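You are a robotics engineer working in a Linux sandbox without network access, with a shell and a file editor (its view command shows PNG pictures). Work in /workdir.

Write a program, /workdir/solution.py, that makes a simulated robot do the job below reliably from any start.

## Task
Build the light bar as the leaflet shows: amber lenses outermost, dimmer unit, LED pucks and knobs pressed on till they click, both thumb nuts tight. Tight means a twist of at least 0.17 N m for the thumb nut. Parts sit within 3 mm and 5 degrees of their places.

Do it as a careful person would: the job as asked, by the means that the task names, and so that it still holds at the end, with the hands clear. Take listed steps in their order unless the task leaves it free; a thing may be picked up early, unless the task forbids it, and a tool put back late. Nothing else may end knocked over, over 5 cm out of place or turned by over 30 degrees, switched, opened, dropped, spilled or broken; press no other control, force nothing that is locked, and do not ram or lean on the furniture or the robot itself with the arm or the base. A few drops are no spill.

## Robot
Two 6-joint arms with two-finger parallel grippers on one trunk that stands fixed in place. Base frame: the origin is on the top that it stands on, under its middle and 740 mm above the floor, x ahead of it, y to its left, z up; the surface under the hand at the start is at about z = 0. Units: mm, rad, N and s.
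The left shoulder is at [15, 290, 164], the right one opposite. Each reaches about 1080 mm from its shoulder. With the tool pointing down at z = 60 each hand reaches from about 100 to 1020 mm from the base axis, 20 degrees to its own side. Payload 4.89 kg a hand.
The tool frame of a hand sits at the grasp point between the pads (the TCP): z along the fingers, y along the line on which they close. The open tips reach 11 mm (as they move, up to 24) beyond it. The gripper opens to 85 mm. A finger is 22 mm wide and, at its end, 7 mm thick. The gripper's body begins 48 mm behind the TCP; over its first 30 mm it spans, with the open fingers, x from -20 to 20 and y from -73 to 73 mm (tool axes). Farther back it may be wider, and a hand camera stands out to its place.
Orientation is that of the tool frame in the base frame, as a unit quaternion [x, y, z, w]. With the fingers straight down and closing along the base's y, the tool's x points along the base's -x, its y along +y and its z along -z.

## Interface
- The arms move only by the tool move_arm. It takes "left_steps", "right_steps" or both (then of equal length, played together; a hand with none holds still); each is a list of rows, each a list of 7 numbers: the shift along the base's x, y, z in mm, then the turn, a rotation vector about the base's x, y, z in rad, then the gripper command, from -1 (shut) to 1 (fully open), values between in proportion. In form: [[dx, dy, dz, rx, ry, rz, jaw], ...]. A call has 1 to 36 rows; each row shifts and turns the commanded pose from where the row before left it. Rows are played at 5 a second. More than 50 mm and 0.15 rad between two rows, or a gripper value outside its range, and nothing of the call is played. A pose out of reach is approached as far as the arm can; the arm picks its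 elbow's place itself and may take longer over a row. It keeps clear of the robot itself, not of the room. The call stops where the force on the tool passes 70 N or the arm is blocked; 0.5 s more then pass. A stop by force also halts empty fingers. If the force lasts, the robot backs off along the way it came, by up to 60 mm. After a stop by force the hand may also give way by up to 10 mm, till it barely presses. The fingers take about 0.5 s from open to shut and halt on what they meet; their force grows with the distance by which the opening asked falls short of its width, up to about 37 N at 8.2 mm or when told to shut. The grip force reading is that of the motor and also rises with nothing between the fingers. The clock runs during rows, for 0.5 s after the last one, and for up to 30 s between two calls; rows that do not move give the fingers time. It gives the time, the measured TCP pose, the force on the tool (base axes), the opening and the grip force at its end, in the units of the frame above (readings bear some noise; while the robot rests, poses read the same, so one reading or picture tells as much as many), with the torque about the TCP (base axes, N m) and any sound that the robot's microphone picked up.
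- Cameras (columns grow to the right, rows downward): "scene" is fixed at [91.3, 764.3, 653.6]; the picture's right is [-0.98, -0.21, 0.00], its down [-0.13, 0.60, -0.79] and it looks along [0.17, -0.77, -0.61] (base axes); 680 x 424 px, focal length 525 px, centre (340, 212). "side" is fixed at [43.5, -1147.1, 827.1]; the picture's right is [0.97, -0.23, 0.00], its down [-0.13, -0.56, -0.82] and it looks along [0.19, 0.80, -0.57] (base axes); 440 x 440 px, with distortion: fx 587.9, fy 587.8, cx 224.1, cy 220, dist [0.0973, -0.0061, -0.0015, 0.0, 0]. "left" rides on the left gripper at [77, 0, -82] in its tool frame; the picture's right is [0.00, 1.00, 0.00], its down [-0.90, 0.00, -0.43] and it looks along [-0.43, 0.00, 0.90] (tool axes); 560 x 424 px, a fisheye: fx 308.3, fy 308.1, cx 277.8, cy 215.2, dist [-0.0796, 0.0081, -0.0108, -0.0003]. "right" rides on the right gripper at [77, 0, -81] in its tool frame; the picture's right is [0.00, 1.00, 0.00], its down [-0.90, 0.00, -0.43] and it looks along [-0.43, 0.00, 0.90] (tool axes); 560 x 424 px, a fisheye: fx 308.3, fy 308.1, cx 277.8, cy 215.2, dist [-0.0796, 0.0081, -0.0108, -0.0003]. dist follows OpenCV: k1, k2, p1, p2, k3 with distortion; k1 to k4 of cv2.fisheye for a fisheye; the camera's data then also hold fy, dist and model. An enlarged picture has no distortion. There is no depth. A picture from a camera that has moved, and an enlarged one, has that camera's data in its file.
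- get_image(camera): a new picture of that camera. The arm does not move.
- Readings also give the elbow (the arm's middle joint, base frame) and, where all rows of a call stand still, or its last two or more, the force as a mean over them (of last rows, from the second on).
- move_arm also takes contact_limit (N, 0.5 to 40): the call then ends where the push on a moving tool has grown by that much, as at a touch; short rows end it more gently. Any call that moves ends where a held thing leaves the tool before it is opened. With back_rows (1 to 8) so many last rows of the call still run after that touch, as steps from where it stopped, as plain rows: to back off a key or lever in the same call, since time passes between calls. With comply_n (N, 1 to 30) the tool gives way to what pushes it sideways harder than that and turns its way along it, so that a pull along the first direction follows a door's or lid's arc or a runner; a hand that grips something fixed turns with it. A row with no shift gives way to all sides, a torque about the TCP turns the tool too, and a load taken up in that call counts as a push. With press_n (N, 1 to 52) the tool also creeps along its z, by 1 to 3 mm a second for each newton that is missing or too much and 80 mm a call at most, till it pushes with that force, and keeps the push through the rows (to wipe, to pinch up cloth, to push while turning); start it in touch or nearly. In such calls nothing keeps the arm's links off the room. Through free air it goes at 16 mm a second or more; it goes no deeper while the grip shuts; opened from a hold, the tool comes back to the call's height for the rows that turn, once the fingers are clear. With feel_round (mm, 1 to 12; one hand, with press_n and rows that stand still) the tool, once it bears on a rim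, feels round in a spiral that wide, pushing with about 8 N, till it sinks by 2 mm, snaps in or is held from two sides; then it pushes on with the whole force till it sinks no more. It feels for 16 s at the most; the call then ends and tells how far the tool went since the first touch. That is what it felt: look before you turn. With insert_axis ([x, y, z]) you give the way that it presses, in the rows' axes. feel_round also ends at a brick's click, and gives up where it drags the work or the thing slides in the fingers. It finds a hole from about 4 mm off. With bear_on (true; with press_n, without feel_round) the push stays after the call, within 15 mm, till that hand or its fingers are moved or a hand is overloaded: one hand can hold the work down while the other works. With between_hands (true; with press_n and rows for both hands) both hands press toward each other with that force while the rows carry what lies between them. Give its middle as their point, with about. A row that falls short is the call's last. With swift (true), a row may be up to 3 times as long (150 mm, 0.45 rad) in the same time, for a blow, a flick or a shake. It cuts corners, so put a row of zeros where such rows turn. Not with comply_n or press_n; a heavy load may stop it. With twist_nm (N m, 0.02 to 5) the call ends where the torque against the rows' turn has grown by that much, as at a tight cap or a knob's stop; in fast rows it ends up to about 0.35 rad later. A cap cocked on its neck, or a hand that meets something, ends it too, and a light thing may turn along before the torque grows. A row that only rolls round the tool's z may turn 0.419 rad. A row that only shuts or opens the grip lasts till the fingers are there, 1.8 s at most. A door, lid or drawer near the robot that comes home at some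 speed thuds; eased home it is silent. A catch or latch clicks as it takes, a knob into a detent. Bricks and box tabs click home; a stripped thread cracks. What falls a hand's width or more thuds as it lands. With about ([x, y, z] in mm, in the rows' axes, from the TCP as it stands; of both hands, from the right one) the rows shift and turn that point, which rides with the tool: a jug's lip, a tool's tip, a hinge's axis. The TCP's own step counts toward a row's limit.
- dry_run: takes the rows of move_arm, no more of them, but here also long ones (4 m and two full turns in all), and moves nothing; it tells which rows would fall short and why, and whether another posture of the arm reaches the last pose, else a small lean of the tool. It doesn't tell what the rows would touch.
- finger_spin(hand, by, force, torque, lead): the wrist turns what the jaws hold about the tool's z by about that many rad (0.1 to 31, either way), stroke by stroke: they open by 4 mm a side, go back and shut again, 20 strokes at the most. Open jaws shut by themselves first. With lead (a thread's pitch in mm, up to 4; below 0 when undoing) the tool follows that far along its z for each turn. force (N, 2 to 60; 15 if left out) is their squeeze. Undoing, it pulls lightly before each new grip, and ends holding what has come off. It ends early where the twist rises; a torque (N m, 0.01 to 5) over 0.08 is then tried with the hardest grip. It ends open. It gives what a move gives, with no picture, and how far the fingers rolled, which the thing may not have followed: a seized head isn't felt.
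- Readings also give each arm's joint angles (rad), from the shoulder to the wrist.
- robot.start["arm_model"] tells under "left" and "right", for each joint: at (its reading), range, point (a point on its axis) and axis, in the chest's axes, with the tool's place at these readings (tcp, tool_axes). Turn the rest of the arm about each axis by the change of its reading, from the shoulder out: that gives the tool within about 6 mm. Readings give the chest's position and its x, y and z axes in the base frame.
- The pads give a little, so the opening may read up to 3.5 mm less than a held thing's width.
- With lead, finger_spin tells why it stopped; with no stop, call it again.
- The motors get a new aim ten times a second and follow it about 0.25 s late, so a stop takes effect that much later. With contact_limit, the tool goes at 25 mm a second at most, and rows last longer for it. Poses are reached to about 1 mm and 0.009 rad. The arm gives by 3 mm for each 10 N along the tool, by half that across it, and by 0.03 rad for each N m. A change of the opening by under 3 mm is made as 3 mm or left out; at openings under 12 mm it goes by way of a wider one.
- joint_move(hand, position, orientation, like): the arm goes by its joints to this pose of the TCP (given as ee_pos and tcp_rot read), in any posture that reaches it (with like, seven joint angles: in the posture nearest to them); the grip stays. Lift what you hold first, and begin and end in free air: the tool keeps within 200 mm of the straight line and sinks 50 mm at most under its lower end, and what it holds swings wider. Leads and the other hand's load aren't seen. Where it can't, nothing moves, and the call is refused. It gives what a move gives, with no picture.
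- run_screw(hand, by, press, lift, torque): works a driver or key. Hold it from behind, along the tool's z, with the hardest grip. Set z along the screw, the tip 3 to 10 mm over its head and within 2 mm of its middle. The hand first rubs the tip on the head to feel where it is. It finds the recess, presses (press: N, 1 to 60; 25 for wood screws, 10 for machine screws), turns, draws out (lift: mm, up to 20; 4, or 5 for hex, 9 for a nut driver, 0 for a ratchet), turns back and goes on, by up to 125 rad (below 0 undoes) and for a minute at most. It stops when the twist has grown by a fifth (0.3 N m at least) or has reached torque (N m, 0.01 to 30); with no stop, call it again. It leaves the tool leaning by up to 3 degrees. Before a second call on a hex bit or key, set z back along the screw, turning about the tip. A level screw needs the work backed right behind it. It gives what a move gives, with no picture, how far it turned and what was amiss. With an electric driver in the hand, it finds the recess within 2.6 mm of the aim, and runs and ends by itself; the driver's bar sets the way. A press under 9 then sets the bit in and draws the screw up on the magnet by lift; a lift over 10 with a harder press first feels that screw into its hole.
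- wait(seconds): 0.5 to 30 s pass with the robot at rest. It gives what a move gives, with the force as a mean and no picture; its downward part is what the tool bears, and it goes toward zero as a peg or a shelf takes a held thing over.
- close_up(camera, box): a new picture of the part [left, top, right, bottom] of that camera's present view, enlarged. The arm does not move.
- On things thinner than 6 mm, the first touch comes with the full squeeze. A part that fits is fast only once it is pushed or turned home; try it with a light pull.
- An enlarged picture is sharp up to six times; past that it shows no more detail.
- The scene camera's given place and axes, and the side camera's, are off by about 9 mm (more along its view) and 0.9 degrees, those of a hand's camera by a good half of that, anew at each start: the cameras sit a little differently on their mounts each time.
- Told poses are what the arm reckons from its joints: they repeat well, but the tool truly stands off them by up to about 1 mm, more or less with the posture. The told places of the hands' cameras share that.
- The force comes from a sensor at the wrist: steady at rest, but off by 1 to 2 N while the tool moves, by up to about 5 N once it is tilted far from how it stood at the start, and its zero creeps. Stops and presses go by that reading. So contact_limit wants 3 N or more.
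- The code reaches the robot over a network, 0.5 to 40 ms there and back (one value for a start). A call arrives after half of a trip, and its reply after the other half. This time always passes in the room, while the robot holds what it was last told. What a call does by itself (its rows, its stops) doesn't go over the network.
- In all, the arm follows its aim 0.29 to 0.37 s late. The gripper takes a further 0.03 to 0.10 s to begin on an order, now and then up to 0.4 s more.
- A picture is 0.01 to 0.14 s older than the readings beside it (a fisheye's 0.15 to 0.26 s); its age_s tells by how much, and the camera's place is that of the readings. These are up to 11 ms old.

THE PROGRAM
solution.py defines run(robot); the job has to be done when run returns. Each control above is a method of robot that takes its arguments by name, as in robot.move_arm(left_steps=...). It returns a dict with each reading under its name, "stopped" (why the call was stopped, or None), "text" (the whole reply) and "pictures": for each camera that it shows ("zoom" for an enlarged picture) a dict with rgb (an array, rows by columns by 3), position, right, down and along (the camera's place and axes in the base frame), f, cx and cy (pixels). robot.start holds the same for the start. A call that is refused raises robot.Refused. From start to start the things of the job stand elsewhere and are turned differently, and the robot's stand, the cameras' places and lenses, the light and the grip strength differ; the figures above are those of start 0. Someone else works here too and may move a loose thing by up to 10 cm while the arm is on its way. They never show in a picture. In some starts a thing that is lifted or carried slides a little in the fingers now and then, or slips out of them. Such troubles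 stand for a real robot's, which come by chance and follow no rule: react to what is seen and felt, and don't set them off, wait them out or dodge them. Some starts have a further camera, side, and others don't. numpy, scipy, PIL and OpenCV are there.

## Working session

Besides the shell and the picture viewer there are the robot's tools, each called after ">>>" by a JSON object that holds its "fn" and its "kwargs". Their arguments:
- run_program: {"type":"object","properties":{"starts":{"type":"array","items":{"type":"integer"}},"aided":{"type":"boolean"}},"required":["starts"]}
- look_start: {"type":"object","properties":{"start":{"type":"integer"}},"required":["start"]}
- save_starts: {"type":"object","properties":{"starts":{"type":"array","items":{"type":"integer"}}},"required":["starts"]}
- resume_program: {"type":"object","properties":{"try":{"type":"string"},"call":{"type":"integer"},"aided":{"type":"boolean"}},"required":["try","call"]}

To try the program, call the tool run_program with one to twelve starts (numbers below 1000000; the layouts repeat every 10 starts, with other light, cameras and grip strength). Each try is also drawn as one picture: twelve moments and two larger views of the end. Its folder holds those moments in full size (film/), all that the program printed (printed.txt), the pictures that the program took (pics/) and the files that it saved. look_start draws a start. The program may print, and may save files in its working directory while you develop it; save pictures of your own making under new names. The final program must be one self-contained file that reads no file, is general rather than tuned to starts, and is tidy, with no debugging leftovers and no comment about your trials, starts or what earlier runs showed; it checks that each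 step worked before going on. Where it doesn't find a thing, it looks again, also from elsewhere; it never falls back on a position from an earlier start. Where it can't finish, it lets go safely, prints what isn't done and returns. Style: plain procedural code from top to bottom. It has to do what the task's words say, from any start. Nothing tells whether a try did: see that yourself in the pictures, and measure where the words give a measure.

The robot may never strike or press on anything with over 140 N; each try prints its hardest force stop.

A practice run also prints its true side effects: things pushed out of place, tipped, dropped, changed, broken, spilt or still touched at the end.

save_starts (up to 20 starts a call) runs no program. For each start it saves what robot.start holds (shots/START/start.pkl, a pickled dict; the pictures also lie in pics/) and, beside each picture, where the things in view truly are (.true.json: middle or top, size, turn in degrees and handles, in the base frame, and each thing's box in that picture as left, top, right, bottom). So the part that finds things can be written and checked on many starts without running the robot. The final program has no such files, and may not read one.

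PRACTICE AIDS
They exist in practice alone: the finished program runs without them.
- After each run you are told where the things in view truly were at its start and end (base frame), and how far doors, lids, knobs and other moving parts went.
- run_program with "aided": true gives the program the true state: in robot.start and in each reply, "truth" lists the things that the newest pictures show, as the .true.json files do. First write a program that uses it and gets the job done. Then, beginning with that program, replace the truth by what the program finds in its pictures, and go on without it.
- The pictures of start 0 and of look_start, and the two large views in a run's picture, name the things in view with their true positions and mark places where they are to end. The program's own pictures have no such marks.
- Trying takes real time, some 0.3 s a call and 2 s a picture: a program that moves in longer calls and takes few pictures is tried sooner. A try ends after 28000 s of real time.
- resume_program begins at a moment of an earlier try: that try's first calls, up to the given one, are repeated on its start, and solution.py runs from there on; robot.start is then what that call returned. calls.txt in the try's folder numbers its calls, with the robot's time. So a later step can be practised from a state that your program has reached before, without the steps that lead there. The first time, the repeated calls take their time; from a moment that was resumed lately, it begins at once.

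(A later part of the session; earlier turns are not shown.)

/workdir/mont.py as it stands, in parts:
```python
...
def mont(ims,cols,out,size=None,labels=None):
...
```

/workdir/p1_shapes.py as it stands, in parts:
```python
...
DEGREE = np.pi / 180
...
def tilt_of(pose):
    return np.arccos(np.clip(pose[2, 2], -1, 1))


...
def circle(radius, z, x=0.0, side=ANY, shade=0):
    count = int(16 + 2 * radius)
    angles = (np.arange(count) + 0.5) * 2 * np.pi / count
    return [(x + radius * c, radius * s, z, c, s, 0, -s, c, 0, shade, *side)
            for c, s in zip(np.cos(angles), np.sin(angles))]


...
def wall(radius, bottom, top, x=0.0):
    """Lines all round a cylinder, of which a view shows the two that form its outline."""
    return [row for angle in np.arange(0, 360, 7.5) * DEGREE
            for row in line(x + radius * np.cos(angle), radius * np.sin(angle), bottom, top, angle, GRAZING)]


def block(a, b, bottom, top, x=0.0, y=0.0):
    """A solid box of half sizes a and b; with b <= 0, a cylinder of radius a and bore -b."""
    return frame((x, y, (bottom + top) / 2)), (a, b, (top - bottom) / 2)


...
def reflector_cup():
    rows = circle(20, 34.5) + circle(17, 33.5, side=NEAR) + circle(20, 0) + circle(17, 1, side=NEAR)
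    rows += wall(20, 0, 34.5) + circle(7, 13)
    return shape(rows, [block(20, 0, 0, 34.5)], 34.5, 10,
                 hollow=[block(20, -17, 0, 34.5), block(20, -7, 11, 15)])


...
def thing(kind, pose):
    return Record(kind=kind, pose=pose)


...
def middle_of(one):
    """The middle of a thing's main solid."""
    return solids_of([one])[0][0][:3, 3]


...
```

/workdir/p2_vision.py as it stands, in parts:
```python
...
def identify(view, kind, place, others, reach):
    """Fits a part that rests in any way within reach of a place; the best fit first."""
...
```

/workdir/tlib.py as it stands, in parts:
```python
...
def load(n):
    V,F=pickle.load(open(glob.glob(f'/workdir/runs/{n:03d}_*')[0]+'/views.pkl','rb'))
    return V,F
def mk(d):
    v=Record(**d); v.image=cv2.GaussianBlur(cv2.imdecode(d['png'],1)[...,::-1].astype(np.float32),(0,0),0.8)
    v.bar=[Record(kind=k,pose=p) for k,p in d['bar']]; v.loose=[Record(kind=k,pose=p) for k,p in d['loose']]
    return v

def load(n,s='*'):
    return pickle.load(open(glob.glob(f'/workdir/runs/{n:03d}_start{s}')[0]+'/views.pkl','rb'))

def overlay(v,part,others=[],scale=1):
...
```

```bash
cd /workdir && cat p4_task.py
```

```text
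# ---------------------------------------------------------------- planning

def bearer_of(job, step):
    """The thing on the bar that takes a step's part."""
    place = apply(job.bar[0].pose, (step.x, 0, step.z))
    return min((one for one in job.bar if one.kind == step.on), key=lambda one: norm(one.pose[:3, 3] - place))


def seat_of(job, step):
    seat = job.bar[0].pose @ frame((step.x, 0, step.z))
    if step.on != "heat sink":
        seat[:2, 3] = bearer_of(job, step).pose[:2, 3]
    return seat


def placing_pose(seat, spin, grip):
    return seat @ upright((0, 0, 0), spin) @ inv(grip)


def plan_placing(job, hand, kind, grip, seat):
    """The turn of a gripped part on a seat that leaves the gripper most room, or None."""
    spins = np.arange(0, 360, 15 if SHAPES[kind].is_round else 180) * DEGREE
    options = [(placing_pose(seat, spin, grip), 0) for spin in spins]
    tool = roomiest(job, hand, options, SHAPES[kind].width + 12, seat[:3, 3])
    return None if tool is None else yaw_of(inv(seat) @ tool @ grip)


def suits(kind, grip):
    """A nut has to sit on the axis about which the wrist turns it."""
    return kind != "thumb nut" or (np.pi - tilt_of(grip) < 3 * DEGREE and norm(grip[:2, 3]) < 1.8)


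def grip_width(part, tool):
    lengthwise = part.kind == "dimmer unit" and abs(part.pose[:3, 0] @ tool[:3, 1]) > 0.7
    return 50.0 if lengthwise else SHAPES[part.kind].width


def grasp_pose(part, turn, lean):
    """The tool pose that sets the lowest corner of the fingertips at the part's gripping height."""
    tool = pointing_down(part.pose[:3, 3] + (0, 0, SHAPES[part.kind].tips + 14), yaw_of(part.pose) + turn, lean)
    depth = (14 - 11 * np.sin(lean)) / np.cos(lean)
    return tool @ frame((0, 0, depth - tip_reach(grip_width(part, tool))))


def plan_grasp(job, part, step):
    """The most upright grasp from which a part can be fitted, else any: hand, turn and lean."""
    turns = np.arange(0, 360, 15 if SHAPES[part.kind].is_round else 180 if part.kind == "cover" else 90)
    fallback = None
    for hand in sorted(HANDS, key=lambda hand: -side_of(hand) * part.pose[1, 3]):
        make_room(job, hand)
        rise(job, hand)
        for lean in np.arange(0, 46, 7.5) * DEGREE:
            tools = [grasp_pose(part, turn * DEGREE, lean) for turn in turns]
            options = [(tool, 3 * sum(norm(apply(tool, (0, 20, 0)) - spot) < 12 for spot in job.misses))
                       for tool in tools]
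            width = max(grip_width(part, tool) for tool in tools) + 12
            tool = roomiest(job, hand, options, width, part.pose[:3, 3])
            if tool is None:
                continue
            plan = (hand, yaw_of(tool) - yaw_of(part.pose), lean)
            grip = inv(tool) @ part.pose
            if suits(part.kind, grip) and plan_placing(job, hand, part.kind, grip, seat_of(job, step)) is not None:
                return plan
            fallback = fallback or plan
            if part.kind == "thumb nut":
                break
    return fallback


# ---------------------------------------------------------------- handling a part

def pick(job, part, step):
    """Takes a loose part up to the carrying height; True if it is in the hand."""
    plan = plan_grasp(job, part, step)
    if plan is None:
        return False
    hand, turn, lean = plan
    make_room(job, hand)
    goal = grasp_pose(part, turn, lean)
    width = grip_width(part, goal)
    clear = SHAPES[part.kind].face - SHAPES[part.kind].tips + 10
    set_jaw(job, hand, width + 12)
    if (travel(job, hand, raised(goal, max(CARRY_HEIGHT - part.pose[2, 3], clear)))
            and move(job, hand, [raised(goal, clear)], 5, contact_limit=6) and look_at_part(job, hand, part)):
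        goal = grasp_pose(part, turn, lean)
        if not move(job, hand, [raised(goal, clear - 4), goal], 2.5, contact_limit=4):
            job.misses += list(apply(goal, [(0, 20, 0), (0, -20, 0)]))
        elif abs(open_to(job, hand, 0) - width + 1.5) < 3.5:
            job.loose = without(job.loose, part)
            job.held = Record(kind=part.kind, hand=hand, grip=inv(tool_pose(job, hand)) @ part.pose, came_from=part.pose)
            rise(job, hand)
            return still_holds(job)
        open_to(job, hand, width + 12)
    rise(job, hand)
    return False


def let_go(job):
    hand = job.held.hand
    open_to(job, hand, opening(job, hand) + 12)
    job.held = None
    rise(job, hand)


def free_spots(job):
    """Places where the held part can stand, those that both hands reach first."""
    if not SHAPES[job.held.kind].is_round and job.held.came_from[2, 3] < PLATE / 2:
        return [job.held.came_from]
    places = np.stack(np.meshgrid(np.arange(240, 430, 10), np.arange(-450, 451, 10), [8]), -1).reshape(-1, 3)
    places = places[gap(places, obstacles(job)) > SHAPES[job.held.kind].radius + 20]
    places = sorted(places, key=lambda place: norm(place[:2] - (380, 0)))[:60:10]
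    return [upright((x, y, floor_at(job, (x, y))), np.pi / 2) for x, y, _ in places]


def set_down(job):
    """Stands the held part on a free spot, to be taken anew."""
    hand, kind = job.held.hand, job.held.kind
    rise(job, hand)
    look_at_held(job)
    for spot in free_spots(job):
        spin = plan_placing(job, hand, kind, job.held.grip, spot)
        if spin is not None:
            goal = placing_pose(spot, spin, job.held.grip)
            if travel(job, hand, raised(goal, CARRY_HEIGHT - spot[2, 3])):
                move(job, hand, [raised(goal, 8)], 5, contact_limit=6)
                move(job, hand, [raised(goal, -6)], 1.0, contact_limit=4)
                job.loose.insert(0, thing(kind, spot @ upright((0, 0, 0), spin)))
                let_go(job)
                return


def hover_by_seat(job, step):
    """Brings the held part next to its seat and measures the seat; gives the part's turn on it."""
    held = job.held
    for _ in range(3):
        seat = seat_of(job, step)
        spin = plan_placing(job, held.hand, step.kind, held.grip, seat)
        if spin is None:
            return None
        above = raised(placing_pose(seat, spin, held.grip), CARRY_HEIGHT - seat[2, 3])
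        aside = seat[:3, 1] * np.sign(seat[0, 1]) * 100 if step.kind == "cover" else above[:3, 0] * (-25, -25, 0)
        travel(job, held.hand, frame(aside) @ above)
        if not still_holds(job):
            return None
        view = look_at_bar(job, held.hand, seat[:3, 3])
        if view:
            bearer = bearer_of(job, step)
            if step.on != "heat sink":
                others = without(job.bar, bearer) + held_things(job)
                result = fit(view, [bearer], others, bearer.pose, LOOSE_FIT, 1.2)
                if result.support > 0.6:
                    bearer.pose[:2, 3] = result.pose[:2, 3]
            return spin
        find_bar(job, [held.hand])
    return None


def lower_onto_seat(job, step):
    """Sets the held part into its seat; True if it went in as deep as it should."""
    held = job.held
    hand = held.hand
    for offset in ((0, 0), (0, 0), (0.9, 0), (-0.9, 0), (0, 0.9), (0, -0.9)):
        spin = hover_by_seat(job, step) if suits(step.kind, held.grip) else None
        if spin is None:
            return False
        seat = seat_of(job, step) @ frame((*offset, 0))
        move(job, hand, [raised(placing_pose(seat, spin, held.grip), CARRY_HEIGHT - seat[2, 3])])
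        move(job, hand, [raised(placing_pose(seat, spin, held.grip), step.entry + 8)], 5, contact_limit=6)
        if not (still_holds(job) and look_at_held(job) and suits(step.kind, held.grip)):
            return False
        goal = placing_pose(seat, spin, held.grip)
        move(job, hand, [raised(goal, step.entry + 3)], 3, contact_limit=6)
        move(job, hand, [raised(goal, -6)], 1.0, contact_limit=10)
        if not still_holds(job):
            return False
        if tool_pose(job, hand)[2, 3] - goal[2, 3] < step.rest:
            return True
        rise(job, hand)
    return False


def tighten(job):
    """Screws the held nut down; True once it takes the torque without turning on."""
    for _ in range(8):
        note(job, job.robot.finger_spin(hand=job.held.hand, by=31, force=20, torque=NUT_TORQUE, lead=1.0))
        if "rose to the torque asked" in job.reply["text"] and job.reply["fingers rolled"] < 0.5:
            return True
    return False


def press_home(job, hand, step):
    """Pushes a part straight down with the fingertips; True once it has clicked."""
    seat = seat_of(job, step)
    width = 14 if step.kind == "dimmer unit" else 0
    top = apply(seat, (0, 0, SHAPES[step.kind].face + 2 + tip_reach(width)))
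    options = [(pointing_down(top, yaw_of(seat) + turn), 0) for turn in (0, np.pi)]
    for hand in (hand, HANDS[hand == "left"]):
        make_room(job, hand)
        goal = roomiest(job, hand, options, width, seat[:3, 3])
        if goal is not None:
            break
    else:
        return False
    set_jaw(job, hand, width)
    if not travel(job, hand, raised(goal, max(CARRY_HEIGHT + 28 - goal[2, 3], 15))):
        return False
    for force in (34, 48):
        if not job.clicked:
            move(job, hand, [raised(goal, 6)], 5, contact_limit=6)
            move(job, hand, [raised(goal, -5)], 1.0, contact_limit=4)
            stand_still(job, hand, 12, press_n=force)
            move(job, hand, [raised(tool_pose(job, hand), 0.35 * force + 6)], 5)
    rise(job, hand)
    return job.clicked


def inspect(job, hand, step):
    """Looks at a step's seat from the side; gives the part that is seen there, or None, and whether it sits well."""
    tool = tool_pose(job, hand)
    if np.pi - tilt_of(tool) > 10 * DEGREE:
        outward = np.sign(tool[:2, 1] @ (tool[:2, 3] - job.foot[hand]))
        move(job, hand, [tool @ frame((0, 70 * outward, 0))])
    height = step.rest / 2 if step.clicks and not job.clicked else 0
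    job.bar.append(thing(step.kind, raised(seat_of(job, step), height)))
    view = look_at_bar(job, hand, apply(job.bar[-1].pose, (0, 0, SHAPES[step.kind].face / 2)))
    part = job.bar.pop()
    if not view:
        return None, False
    others = job.bar if step.kind != "cover" else []
    result = fit(view, [part], others, part.pose, ASKEW, 2.0)
    if result.support < 0.6 or not has_colours(view, thing(step.kind, result.pose)):
        return None, False
    points = visible_edges(view, [part], others)[:, :3]
    strays = norm(project(view, apply(result.shift, points)) - project(view, points), axis=1)
    return thing(step.kind, result.pose), strays.max() < 2.0 * pixels_per_mm(view, part.pose[:3, 3])


# ---------------------------------------------------------------- the job

def add_to_bar(job, step):
    job.bar.append(thing(step.kind, seat_of(job, step)))
    if step.kind == "dimmer unit":
        job.bar += [thing("peg", job.bar[0].pose @ frame((x, 0, SHAFT_TOP))) for x in SHAFTS]


def install(job, step):
    """Fits one part; True once it is seen in its seat, and has clicked or is tight where it must."""
    for _ in range(7):
        job.clicked = False
        parts = [part for part in job.loose if part.kind == step.kind]
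        if job.held or not parts or not pick(job, parts[0], step):
            survey(job)
            continue
        hand = job.held.hand
        if lower_onto_seat(job, step):
            if step.kind == "thumb nut" and not tighten(job):
                let_go(job)
                return False
            let_go(job)
        elif still_holds(job):
            set_down(job)
            continue
        rise(job, hand)
        part, sits_well = inspect(job, hand, step)
        if sits_well and (not step.clicks or press_home(job, hand, step)):
            add_to_bar(job, step)
            return True
        if part:
            job.loose.insert(0, thing(part.kind, upright(part.pose[:3, 3], yaw_of(part.pose))))
        else:
            survey(job)
    return False


def leaflet_steps():
    """Each part in the leaflet's order: what takes it, its places along the bar, its height,
    how far above that it begins to go in and may come to rest, and whether it clicks."""
    table = [("dimmer unit", "heat sink", (0.0,), PLATE, 5, 4.5, True),
             ("LED puck", "heat sink", RINGS, PLATE, 4, 3.5, True),
             ("reflector cup", "heat sink", RINGS, PLATE, 5, 1.8, False),
             ("amber lens", "reflector cup", RINGS[::3], PLATE + 28.5, 6, 2.5, False),
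             ("opal lens", "reflector cup", RINGS[1:3], PLATE + 28.5, 6, 2.5, False),
             ("spacer sleeve", "peg", STUDS, PLATE, 55, 4, False),
             ("cover", "heat sink", (0.0,), PLATE, 12, 4, False),
             ("thumb nut", "peg", STUDS, PLATE + 46, 9, 8, False),
             ("knob", "peg", SHAFTS, PLATE + 47, 9, 5, True)]
    return [Record(kind=kind, on=on, x=x, z=z, entry=entry, rest=rest, clicks=clicks)
            for kind, on, places, z, entry, rest, clicks in table for x in places]


def new_job(robot):
    start = robot.start
    job = Record(robot=robot, reply=start, steps=leaflet_steps(), loose=[], trays=[], misses=[],
                 held=None, clicked=False, jaw={}, aim={}, foot={}, mount={}, camera_in_tool={})
    bare_sink = [thing("heat sink", np.eye(4))] + [thing("peg", frame((x, 0, STUD_TOP))) for x in STUDS]
    job.bar = shifted(bare_sink, upright((0, 0, 0), np.pi / 2))
    for hand in HANDS:
        job.jaw[hand] = 1.0
        job.aim[hand] = tool_pose(job, hand)
        job.foot[hand] = np.array(start["arm_model"][hand]["point"][0][:2]) + start["chest position"][:2]
        job.mount[hand] = np.eye(4)
        job.camera_in_tool[hand] = inv(tool_pose(job, hand)) @ camera_pose(start["pictures"][hand])
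    return job


def build(job):
    """Works through the leaflet, taking each step off the list when it is done."""
    for hand in HANDS:
        park(job, hand)
    if not find_bar(job, HANDS):
        print("The heat sink was not found.")
        return
    for hand in HANDS:
        if not (calibrate(job, hand) or find_bar(job, HANDS) and calibrate(job, hand)):
            print(f"The {hand} camera could not be calibrated.")
            return
    survey(job)
    while job.steps and install(job, job.steps[0]):
        job.steps.pop(0)


def run(robot):
    job = new_job(robot)
    try:
        build(job)
    except robot.Refused as refusal:
        print("A call was refused:", refusal)
    if still_holds(job):
        set_down(job)
    for hand in HANDS:
        park(job, hand)
    if job.steps:
        print("Not done:", ", ".join(step.kind for step in job.steps))
    else:
        print("The light bar is built.")
```

```bash
cd /workdir && cat dev.py build.sh trace.txt summ.py tlib.py show.py x2.py; ls old old/*
```

```text
# ======== development harness ========
import pickle as _pk, time as _t, traceback as _tb, re as _re
np.set_printoptions(precision=2, suppress=True, linewidth=220)
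_D = Record(views=[], n=0, depth=0, job=None, fits=[], dry=0)
def _p6(T): return np.r_[T[:3, 3], yaw_of(T) / DEGREE, tilt_of(T) / DEGREE].round(2).tolist()
def _fmt(a):
    if isinstance(a, np.ndarray) and a.shape == (4, 4): return str(_p6(a))
    if isinstance(a, np.ndarray): return str(a.round(2).tolist()) if a.size < 8 else '..'
    if isinstance(a, Record):
        if hasattr(a, 'image'): return 'v%d' % a.id
        if hasattr(a, 'robot'): return ''
        if hasattr(a, 'entry'): return f'{a.kind}@{a.x}'
        if hasattr(a, 'pose') and hasattr(a, 'kind'): return f'{a.kind}{_p6(a.pose)}'
        return 'R'
    if isinstance(a, (list, tuple)): return '(' + ','.join(_fmt(x) for x in a[:4]) + ')'
    if isinstance(a, (float, np.floating)): return '%.2f' % a
    return str(a)
_LOG = open('log.txt', 'w')
def _log(*a): print('  ' * _D.depth + ' '.join(str(x) for x in a), flush=True, file=_LOG)
class _Proxy:
    def __init__(s, r): s.r = r; s.start = r.start; s.Refused = r.Refused
    def __getattr__(s, name):
        f = getattr(s.r, name)
        def g(**kw):
            r = f(**kw); _D.n += 1
            if name == 'close_up': _D.pic = r['pictures']['zoom']; return r
            if name == 'dry_run': _D.dry += 1; _D.lastdry = r['text']; return r
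            if name == 'finger_spin' and not hasattr(_D, 'keys'): _D.keys = 1; _log([k for k in r if not _re.match('left|right', k)])
            extra = [l.replace('the force on the tool changed by as much as was asked', 'contact').split('; the commanded pose now')[0] for l in r['text'].split('\n') if not _re.match(r'(time|left_|right_|chest|head pan|left joints|right joints|head)', l)]
            h = kw.get('hand') or ('left' if 'left_steps' in kw else 'right' if 'right_steps' in kw else None)
            if h and (_VERBOSE or extra or name != 'move_arm'):
                o = {k: v for k, v in kw.items() if not k.endswith('_steps') and k != 'hand'}
                _log(f'#{_D.n} t{r["time"]}', name[:4], h[0], len(kw.get(h + '_steps', [])), o or '', r[h + '_ee_pos'], 'F', r[h + '_contact_force'], 'T', r[h + '_ft_torque'], 'w', r[h + '_gripper_width'], '|'.join(extra)[:330])
            elif extra: _log(f'#{_D.n}', name, '|'.join(extra))
            return r
        return g
def _wrap(name):
    f = globals().get(name)
    if f is None: return
    def g(*a, **k):
        _log('>', name, *[_fmt(x) for x in a], f'#{_D.n}', 'real%d' % (_t.time() - _D.t0)); _D.depth += 1
        try: r = f(*a, **k)
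        finally: _D.depth -= 1
        j = _D.job
        more = ''
        if name == 'calibrate': more = (j.mount[a[1]][:3, 3], turn_of(j.mount[a[1]]) * 1000, _p6(j.bar[0].pose))
        if name == 'survey': more = [(t.kind[:5], t.pose[:3, 3].round(1).tolist()) for t in j.loose]
        if name == 'look_at_held' and j.held: more = (j.held.grip[:3, 3], np.degrees(np.arcsin(j.held.grip[:2, 2])))
        if name == 'look_at_bar': more = _p6(j.bar[0].pose)
        if name == 'survey': more = (more, [(_p6(p), np.round(s_).tolist()) for p, s_ in j.trays])
        _log('<', name, _fmt(r), more)
        return r
    globals()[name] = g
_take_view, _fit, _new_job, _run = take_view, fit, new_job, run
def take_view(job, hand, *a):
    v = _take_view(job, hand, *a); v.id = len(_D.views)
    d = dict(vars(v)); del d['image']; d['png'] = cv2.imencode('.jpg', _D.pic['rgb'][..., ::-1], [cv2.IMWRITE_JPEG_QUALITY, 97])[1]; d['hand'] = hand; d['call'] = _D.n; d['tool'] = tool_pose(job, hand)
    d['bar'] = [(t.kind, t.pose.copy()) for t in job.bar]; d['loose'] = [(t.kind, t.pose.copy()) for t in job.loose]; d['held'] = job.held and (job.held.kind, job.held.grip.copy())
    import sys; d['by'] = sys._getframe(1).f_code.co_name
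    _D.views.append(d); return v
_match_edges = match_edges
def match_edges(*a):
    _D.match = _match_edges(*a); return _D.match
def fit(view, group, others, axes, spread, slack):
    r = _fit(view, group, others, axes, spread, slack); m = getattr(_D, 'match', None)
    if r.count:
        d = inv(axes) @ r.shift @ axes
        _D.fits.append((view.id, [(t.kind, r.shift @ t.pose) for t in group], r.support, r.count, project(view, apply(r.shift, m.points)), m.pixels))
        if _D.views[view.id]['by'] != 'overview': _log('fit v%d' % view.id, group[0].kind, len(group), 'sup %.2f/%d' % (r.support, r.count), d[:3, 3], turn_of(d) / DEGREE, 'res %.2f' % np.median(abs(misfit(view, m, r.shift))) if len(m.points) else '')
    elif _D.views[view.id]['by'] != 'overview': _log('fit v%d' % view.id, group[0].kind, 'None')
    return r
_move = move
def move(job, hand, poses, step=30.0, **o):
    r = _move(job, hand, poses, step, **o)
    if step <= 3 and o:
        c = change_between(poses[-1], tool_pose(job, hand))
        _log('err', 'done' if r else 'STOP', c[:3], c[3:] * 1000, 'F', job.reply[hand + '_contact_force'])
    return r
def new_job(robot):
    _D.job = _new_job(robot); return _D.job
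for _n in _TRACE.split(): _wrap(_n)
def run(robot):
    t = _D.t0 = _t.time()
    try: _run(_Proxy(robot))
    except Exception: _tb.print_exc(file=__import__('sys').stdout)
    _pk.dump((_D.views, _D.fits), open('views.pkl', 'wb'))
    print('END calls', _D.n, 'dry', _D.dry, 'views', len(_D.views), 'real', round(_t.time() - t), 'bar', len(_D.job.bar))
#!/bin/bash
# usage: build.sh [final|verbose|quiet] [extra file]
cd /workdir
cat p1_shapes.py p2_vision.py p3_motion.py p4_task.py > main.py
if [ "$1" = final ]; then cp main.py solution.py; else
{ cat main.py; [ -n "$2" ] && cat $2; echo; echo "_VERBOSE = $([ "$1" = verbose ] && echo True || echo False)"; echo "_TRACE = '$(cat trace.txt | tr '\n' ' ')'"; cat dev.py; } > solution.py; fi
python3 -m py_compile solution.py && wc -l main.py
install pick plan_grasp plan_placing hover_by_seat lower_onto_seat look_at_held look_at_bar look_at_part press_home tighten inspect calibrate survey find_bar set_down
import sys,re,glob
# one line per install; anomalies listed
for d in sorted(glob.glob(f'runs/{int(sys.argv[1]):03d}_*')):
    if len(sys.argv)>3 and not d.endswith('start'+sys.argv[3]): continue
    full=len(sys.argv)>2 and sys.argv[2]=='f'
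    L=(open(d+'/log.txt').read()+open(d+'/printed.txt').read()).split('\n'); print('==',d,[l for l in L if l.startswith(('END','Not done','The ','A call','Trace'))])
    cur=None;out=[];inheld=False
    def flush():
        if cur and (full or cur['odd']): print(' ',cur['name'][:22].ljust(22),' '.join(cur['s']))
    for l in L:
        t=l.strip()
        if t.startswith('< calibrate') and full: print(' ',t[:150])
        if t.startswith('> install'): flush(); cur=dict(name=t[11:].split(' #')[0],s=['#'+t.split('#')[1].split()[0]],odd=False); last=None
        if not cur: continue
        s=cur['s']
        if t.startswith('< plan_grasp'):
            m=re.search(r'\((\w+),(-?[\d.]+),([\d.]+)',t)
            s.append(f'{m[1][0].upper()}{round(float(m[3])*57.3)}' if m else 'NOPLAN'); cur['odd']|=not m
        m=re.match(r'fit v(\d+) (.*?) (\d+) sup ([\d.]+)/(\d+) \[(.*?)\] \[(.*?)\]',t)
        if m and not (inheld and last and last[1]==m[1] and float(m[4])*int(m[5])<=1.1*float(last[4])*int(last[5])): last=m
        if t.startswith('> look_at_held'): inheld=True
        if t.startswith('< look_at_held'): inheld=False
        if t.startswith('< look_at_held'):
            x=[float(a) for a in last[6].split()]; r=[float(a) for a in last[7].split()]
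            big=abs(x[0])>1.5 or abs(x[2])>1.5 or abs(r[1])>2 or float(last[4])<.75 or 'False' in t
            s.append(f'held[v{last[1]} {last[4]} x{x[0]:.1f} z{x[2]:.1f} r{r[1]:.1f}]'+('!' if big else '')); cur['odd']|=big
        if t.startswith('< look_at_bar'):
            s.append(f'bar{last[4]}' + ('NONE' if 'None' in t else '')); cur['odd']|='None' in t or float(last[4])<.68
        if t.startswith('< hover_by_seat') and last[3]=='1' and last[2]!='heat sink':
            s.append(f'{last[2][:3]}[{last[4]} {" ".join("%.1f"%float(a) for a in last[6].split()[:2])}]')
        if t.startswith('err'): err=t
        if t.startswith('< lower_onto_seat'):
            try:
                z=float(re.search(r'\[(.*?)\]',err)[1].split()[2])-6; s.append(f'h={z:.1f}')
            except Exception: pass
            if 'False' in t: s.append('LOWERFAIL'); cur['odd']=True
        if t.startswith('> hover_by_seat'):
            cur['n']=cur.get('n',0)+1
            if cur['n']>1:
                cur['odd']=True
                try: s.append('RETRY(h=%.1f)'%(float(re.search(r'\[(.*?)\]',err)[1].split()[2])-6))
                except Exception: s.append('RETRY')
        if t.startswith('< inspect'):
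            s.append(f'insp[v{last[1]} {last[4]} {" ".join("%.1f"%float(a) for a in last[6].split())}]'+('' if 'True' in t else 'BAD')); cur['odd']|='True' not in t
        if t.startswith('< look_at_part False'): s.append('GONE'); cur['odd']=True
        if t.startswith('< pick False'): s.append('PICKFAIL'); cur['odd']=True
        if t.startswith('> survey'): s.append('SURVEY'); cur['odd']=True
        if t.startswith('> set_down'): s.append('SETDOWN'); cur['odd']=True
        if t.startswith('> find_bar'): s.append('FINDBAR'); cur['odd']=True
        if t.startswith('< install False') or t.startswith('< press_home False') or t.startswith('< tighten False'): s.append(t[2:].upper()); cur['odd']=True
        m=re.search(r'fingers rolled: ([-\d.]+)',t)
        if m: s.append('r%.1f'%float(m[1]))
        m=re.search(r'heard: ([^|]*)',t)
        if m: s.append('~'+m[1].strip()); cur['odd']|=m[1].strip()!='snap'
        m=re.search(r'stopped[^|]*',t)
        if m and t.startswith('#') and 'contact' not in m[0] and 'torque asked' not in m[0]: s.append('{'+t.split()[0]+' '+m[0][:90]+'}'); cur['odd']=True
    flush()
import pickle,time,glob
exec(open('/workdir/p1_shapes.py').read()+open('/workdir/p2_vision.py').read())
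from mont import mont
np.set_printoptions(precision=2,suppress=True,linewidth=200)
def load(n):
    V,F=pickle.load(open(glob.glob(f'/workdir/runs/{n:03d}_*')[0]+'/views.pkl','rb'))
    return V,F
def mk(d):
    v=Record(**d); v.image=cv2.GaussianBlur(cv2.imdecode(d['png'],1)[...,::-1].astype(np.float32),(0,0),0.8)
    v.bar=[Record(kind=k,pose=p) for k,p in d['bar']]; v.loose=[Record(kind=k,pose=p) for k,p in d['loose']]
    return v

def load(n,s='*'):
    return pickle.load(open(glob.glob(f'/workdir/runs/{n:03d}_start{s}')[0]+'/views.pkl','rb'))

def overlay(v,part,others=[],scale=1):
    im=cv2.imdecode(v.png,1).copy()
    e=visible_edges(v,[part],list(others))
    if len(e):
        fin=max(2.0,0.4*pixels_per_mm(v,e[:,:3].mean(0))); m=match_edges(v,e,np.eye(4),fin)
        good={tuple(p) for p,r in zip(m.points,misfit(v,m,np.eye(4))) if abs(r)<.45*fin}
        for p,q in zip(e[:,:3],project(v,e[:,:3])):
            cv2.circle(im,tuple(int(round(x*16)) for x in q),26,(0,255,0) if tuple(p) in good else (0,0,255),-1,cv2.LINE_AA,4)
    return im
import sys,pickle,glob,cv2,numpy as np
from mont import mont
import os
d=glob.glob(f"runs/{int(sys.argv[1].split(":")[0]):03d}_start"+(sys.argv[1].split(":")+["*"])[1])[0]
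V,F=pickle.load(open(d+'/views.pkl','rb'))
idx=[i for i in eval(sys.argv[2]) if i<len(V)]; cols=int(sys.argv[3]) if len(sys.argv)>3 else 4; size=int(sys.argv[4]) if len(sys.argv)>4 else 480
ims=[]
for i in idx:
    im=cv2.imdecode(V[i]['png'],1)
    if len(sys.argv)<=5:
      for vid,g,sup,n,a,b in F:
        if vid==i and (sup>0.6 or V[i]['by']!='overview'):
            for p,q in zip(a,b):
                ok=np.hypot(*(p-q))<2.5
                cv2.circle(im,tuple(int(round(x*16)) for x in p),22,(0,255,0) if ok else (0,0,255),-1,cv2.LINE_AA,4)
    ims.append(im)
mont(ims,cols,'v/a.png',size,[f"{i} {V[i]['by']}" for i in idx])

def build(job):
    import random, json
    rng = random.Random(int(abs(job.reply["left_ee_pos"][0] * 10)))
    for hand in HANDS:
        park(job, hand)
    find_bar(job, HANDS)
    for hand in HANDS:
        calibrate(job, hand)
    survey(job)
    order = [s for s in job.steps if s.kind != "cover"]
    todo = list(job.loose)
    for k, step in enumerate(order):
        part = next((p for p in todo if p.kind == step.kind), None)
        if part is None: continue
        todo = without(todo, part)
        step.on = "heat sink"
        if not pick(job, part, step): continue
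        hand = job.held.hand
        t = tool_pose(job, hand)
        goal = pointing_down((rng.uniform(250, 400), side_of(hand) * rng.uniform(60, 520), 135), yaw_of(t), rng.choice([0, 35, 50, 55]) * DEGREE)
        if can_reach(job, hand, goal, goal): travel(job, hand, goal)
        open_to(job, hand, 60); job.held = None
    note(job, job.robot.wait(seconds=5))
    truth = {}
    for hand in HANDS:
        for y in (400, 130):
            overview(job, hand, 300, y * side_of(hand))
            r = job.robot.get_image(camera=hand)
            tr = r["truth"]; tr = tr["things"] if isinstance(tr, dict) and "things" in tr else tr
            for t in tr: truth[(t["name"], tuple(round(c / 3) for c in t["centre"]))] = t
    json.dump(list(truth.values()), open("truth.json", "w"))
    for t in truth.values():
        c = np.array(t["centre"], float)
        if t["size"][0] > 70 or not (100 < c[0] < 470 and abs(c[1]) < 650): continue
        hand = HANDS[int(c[1] < 0)]
        make_room(job, hand)
        b = bearing(job, hand, frame(c))
        for out in (0, 50, 100):
            goal = pointing_down(c + upright((0, 0, 0), b)[:3, 0] * out + (0, 0, 130 - c[2]), b - 1.2 * side_of(hand))
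            if can_reach(job, hand, goal, goal):
                travel(job, hand, goal); v = take_view(job, hand, c, 45); _log("TRUTH", v.id, json.dumps(t)); break
old/e1.py
old/e2.py
old/e3.py
old/e4.py
old/e5.py
old/e6.py
old/e7.py
old/e8.py
old/m1.py
old/m2.py
old/m3.py
old/m4.py

old:
e1.py
e2.py
e3.py
e4.py
e5.py
e6.py
e7.py
e8.py
m1.py
m2.py
m3.py
m4.py
v1
v2

old/v1:
dev.py
p1_shapes.py
p2_vision.py
p3_motion.py
p4_task.py

old/v2:
dev.py
p1_shapes.py
p2_vision.py
p3_motion.py
p4_task.py
```

View /workdir/start0/pics/000_scene.png

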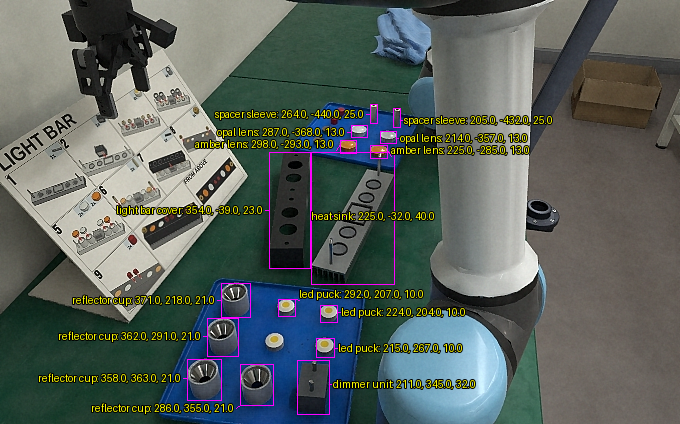

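```bash
cd /workdir && cat t10.py t11.py mont.py; ls runs | tail -30; grep -h TRUTH runs/017_start20/log.txt | cut -c1-260 | head -20
```

```text
# old against new models on the saved close views of normal runs
import sys,pickle,glob,collections
from types import SimpleNamespace as NS
O={}; exec(open('old/v2/p1_shapes.py').read()+open('old/v2/p2_vision.py').read(),O)
from tlib import *
stats=collections.defaultdict(list)
for st in sys.argv[1].split(','):
    V,F=load(16,st)
    best={}
    for vid,g,sup,n,a,b in F:
        if len(g)==1 and V[vid]['by'] in('look_at_part','look_at_held') and sup*n>best.get(vid,(0,))[0]: best[vid]=(sup*n,g[0],sup)
    for vid,(_, (kind,pose),sup) in best.items():
        v=mk(V[vid]); part=thing(kind,pose); held=V[vid]['by']=='look_at_held'
        others=v.bar if held else [t for t in v.bar+v.loose if norm(t.pose[:3,3]-pose[:3,3])>9]
        axes=V[vid]['tool']@frame((0,0,15)) if held else pose
        sp=GRIPPED if held else STANDING
        a=O['fit'](v,[part],others,axes,sp,1.2); b=fit(v,[part],others,axes,sp,1.2)
        d=inv(axes)@b.shift@inv(a.shift)@axes
        stats[kind,held].append([a.support,b.support,a.count,b.score/(2*b.support-1+1e-9),*d[:3,3],turn_of(d)[1]/DEGREE,has_tint(v,part)])
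for k,r in sorted(stats.items()):
    r=np.array(r,float); print(k[0][:10].ljust(10),'held' if k[1] else 'part',len(r),'sup',r[:,:2].mean(0),'min',r[:,:2].min(0),'n',r[:,2:4].mean(0).round(),'d',r[:,4:8].mean(0),'sd',r[:,4:8].std(0),'tint',r[:,8].mean().round(2))
from tlib import *
ims=[];lab=[]
def add(run,st,vid,others=False):
    V,F=load(run,st); v=mk(V[vid])
    f=max([f for f in F if f[0]==vid and len(f[1])==1],key=lambda f:f[2]*f[3])
    k,pose=f[1][0]; held=V[vid]['by']=='look_at_held'
    r=fit(v,[thing(k,pose)],[],V[vid]['tool']@frame((0,0,15)) if held else pose,GRIPPED if held else STANDING,1.5)
    ims.append(overlay(v,thing(k,r.pose))); lab.append(f'{st}:{vid} {r.support:.2f}')
V,F=load(16,'10')
ids=lambda k,by:[f[0] for f in F if f[1][0][0]==k and V[f[0]]['by']==by]
add(16,'10',ids('reflector cup','look_at_part')[0]); add(16,'10',ids('reflector cup','look_at_part')[2]); add(16,'10',ids('amber lens','look_at_part')[-1]); add(16,'10',ids('dimmer unit','look_at_part')[0])
add(16,'10',17);add(16,'12',17);add(16,'12',18);add(16,'7',88-1)
mont(ims,4,'v/a.png',470,lab)
import cv2,numpy as np,pickle,sys
def mont(ims,cols,out,size=None,labels=None):
    ims=[i.copy() for i in ims]
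    if size: ims=[cv2.resize(i,(size,int(size*i.shape[0]/i.shape[1])),interpolation=cv2.INTER_AREA) for i in ims]
    H=max(i.shape[0] for i in ims);W=max(i.shape[1] for i in ims)
    rows=(len(ims)+cols-1)//cols
    M=np.zeros((rows*H,cols*W,3),np.uint8)
    for k,i in enumerate(ims):
        if labels is not None: cv2.putText(i,str(labels[k]),(5,18),0,0.6,(0,255,255),2)
        M[k//cols*H:k//cols*H+i.shape[0],k%cols*W:k%cols*W+i.shape[1]]=i
    cv2.imwrite(out,M)
if __name__=='__main__':
    P=pickle.load(open(sys.argv[1],'rb')); idx=eval(sys.argv[2]); idx=[i for i in idx if i<len(P)]
    mont([P[i]['rgb'][...,::-1] for i in idx],int(sys.argv[3]),sys.argv[4],int(sys.argv[5]) if len(sys.argv)>5 else None,idx)
002_start0
003_start0
004_start0
005_start0
006_start0
007_start0
008_start0
009_start0
010_start0
011_start0
012_start0
013_start5
014_start5
015_start1
015_start2
016_start10
016_start11
016_start12
016_start15
016_start3
016_start4
016_start6
016_start7
016_start8
016_start9
017_start20
017_start23
017_start27
TRUTH 36 {"name": "reflector cup", "centre": [284.0, 375.0, 21.0], "size": [40.0, 40.0, 34.0], "yaw": -88.0, "tilt": 0, "foot_top_z": [4.0, 39.0]}
TRUTH 37 {"name": "amber lens", "centre": [348.0, -462.0, 13.0], "size": [38.0, 38.0, 18.0], "yaw": 124.0, "tilt": 0, "foot_top_z": [4.0, 22.0]}
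TRUTH 38 {"name": "reflector cup", "centre": [373.0, 213.0, 56.0], "size": [40.0, 40.0, 34.0], "yaw": -83.0, "tilt": 0, "foot_top_z": [39.0, 73.0]}
TRUTH 39 {"name": "opal lens", "centre": [267.0, -112.0, 9.0], "size": [38.0, 38.0, 18.0], "yaw": -92.0, "tilt": 0, "foot_top_z": [0.0, 18.0]}
TRUTH 40 {"name": "reflector cup", "centre": [331.0, 366.0, 24.0], "size": [40.0, 40.0, 34.0], "yaw": 69.0, "tilt": 90, "foot_top_z": [-4.0, 52.0]}
TRUTH 41 {"name": "opal lens", "centre": [373.0, -491.0, 18.0], "size": [38.0, 38.0, 18.0], "yaw": 1.0, "tilt": 21, "foot_top_z": [2.0, 34.0]}
TRUTH 42 {"name": "reflector cup", "centre": [370.0, 218.0, 21.0], "size": [40.0, 40.0, 34.0], "yaw": -86.0, "tilt": 0, "foot_top_z": [4.0, 39.0]}
TRUTH 43 {"name": "amber lens", "centre": [306.0, -447.0, 13.0], "size": [38.0, 38.0, 18.0], "yaw": 16.0, "tilt": 180, "foot_top_z": [4.0, 22.0]}
TRUTH 44 {"name": "spacer sleeve", "centre": [240.0, -521.0, 7.0], "size": [14.0, 14.0, 43.0], "yaw": -78.0, "tilt": 90, "foot_top_z": [-3.0, 16.0]}
TRUTH 45 {"name": "spacer sleeve", "centre": [428.0, -443.0, 7.0], "size": [14.0, 14.0, 43.0], "yaw": 177.0, "tilt": 90, "foot_top_z": [-3.0, 16.0]}
TRUTH 46 {"name": "dimmer unit", "centre": [310.0, 322.0, 32.0], "size": [50.0, 36.0, 56.0], "yaw": -55.0, "tilt": 0, "foot_top_z": [4.0, 60.0]}
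TRUTH 47 {"name": "led puck", "centre": [251.0, 433.0, 6.0], "size": [26.0, 26.0, 12.0], "yaw": -91.0, "tilt": 0, "foot_top_z": [0.0, 13.0]}
TRUTH 48 {"name": "led puck", "centre": [305.0, 141.0, 6.0], "size": [26.0, 26.0, 12.0], "yaw": 159.0, "tilt": 180, "foot_top_z": [0.0, 13.0]}
TRUTH 49 {"name": "led puck", "centre": [304.0, 483.0, 6.0], "size": [26.0, 26.0, 12.0], "yaw": 158.0, "tilt": 180, "foot_top_z": [0.0, 13.0]}
```

```bash
cd /workdir && python3 - <<'E'
import re
s=open('p1_shapes.py').read()
s=s.replace("rows += wall(20, 0, 34.5) + circle(7, 13)","rows += wall(20, 0, 34.5) + circle(8, 12)")
s=s.replace("block(20, -7, 11, 15)","block(20, -8, 10, 14)")
open('p1_shapes.py','w').write(s)
E
cat > t12.py <<'E'
# identify on the close views of fallen parts
from tlib import *
import json,sys
ims=[];lab=[]
for st in sys.argv[1].split(','):
    V,F=load(17,st)
    for l in open(f'runs/017_start{st}/log.txt'):
        if 'TRUTH' not in l: continue
        _,vid,js=l.strip().split(' ',2); t=json.loads(js); v=mk(V[int(vid)])
        kind={'led puck':'LED puck'}.get(t['name'],t['name'])
        c=np.array(t['centre']); t0=time.time()
        place=np.array([c[0]+6,c[1]-5,2.])
        r=identify(v,kind,place,[],20)
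        s=' '.join(f'[{x.support:.2f}/{x.score} t{tilt_of(x.pose)/DEGREE:.0f} {(middle_of(thing(kind,x.pose))-c).round(0)}]' for x in r[:1]+[y for y in r if abs(tilt_of(y.pose)-tilt_of(r[0].pose))>0.3][:1])
        print(st,vid,kind[:9].ljust(9),'tilt',t['tilt'],'z',c[2],s,'%.1fs'%(time.time()-t0))
        ims.append(overlay(v,thing(kind,r[0].pose)) if r else cv2.imdecode(v.png,1)); lab.append(f'{st}:{vid}')
mont(ims,5,'v/a.png',380,lab)
E
python3 t12.py 20
```

```text
20 36 reflector tilt 0 z 21.0 [0.85/109 t0 [0. 1. 1.]] [0.85/109 t180 [0. 1. 1.]] 5.6s
20 37 amber len tilt 0 z 13.0 [0.88/67 t0 [-0. -0.  1.]] [0.64/36 t180 [-0. -0.  1.]] 3.6s
20 38 reflector tilt 0 z 56.0  7.0s
20 39 opal lens tilt 0 z 9.0 [0.88/66 t0 [ 1. -0.  1.]] [0.85/55 t27 [ 0. -0. -1.]] 4.0s
20 40 reflector tilt 90 z 24.0 [0.95/96 t90 [0. 0. 0.]] 6.9s
20 41 opal lens tilt 21 z 18.0 [0.79/63 t21 [1. 1. 0.]] 4.2s
20 42 reflector tilt 0 z 21.0  5.8s
20 43 amber len tilt 180 z 13.0 [0.82/85 t179 [ 1.  0. -2.]] [0.90/70 t0 [ 1. -0. -1.]] 4.0s
20 44 spacer sl tilt 90 z 7.0 [0.72/44 t86 [ 1. -0.  1.]] 3.6s
20 45 spacer sl tilt 90 z 7.0 [0.74/48 t90 [ 1. -0. -0.]] 4.5s
20 46 dimmer un tilt 0 z 32.0 [0.91/171 t0 [-0.  0. -9.]] 6.6s
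20 47 LED puck  tilt 0 z 6.0 [0.99/94 t0 [-1.  1.  0.]] [0.99/66 t180 [-1.  1.  1.]] 2.7s
20 48 LED puck  tilt 180 z 6.0 [0.96/62 t180 [1. 1. 2.]] [0.69/36 t0 [1. 1. 1.]] 3.3s
20 49 LED puck  tilt 180 z 6.0 [1.00/69 t180 [-0.  0.  2.]] [0.70/39 t0 [-0.  0.  1.]] 3.8s
```

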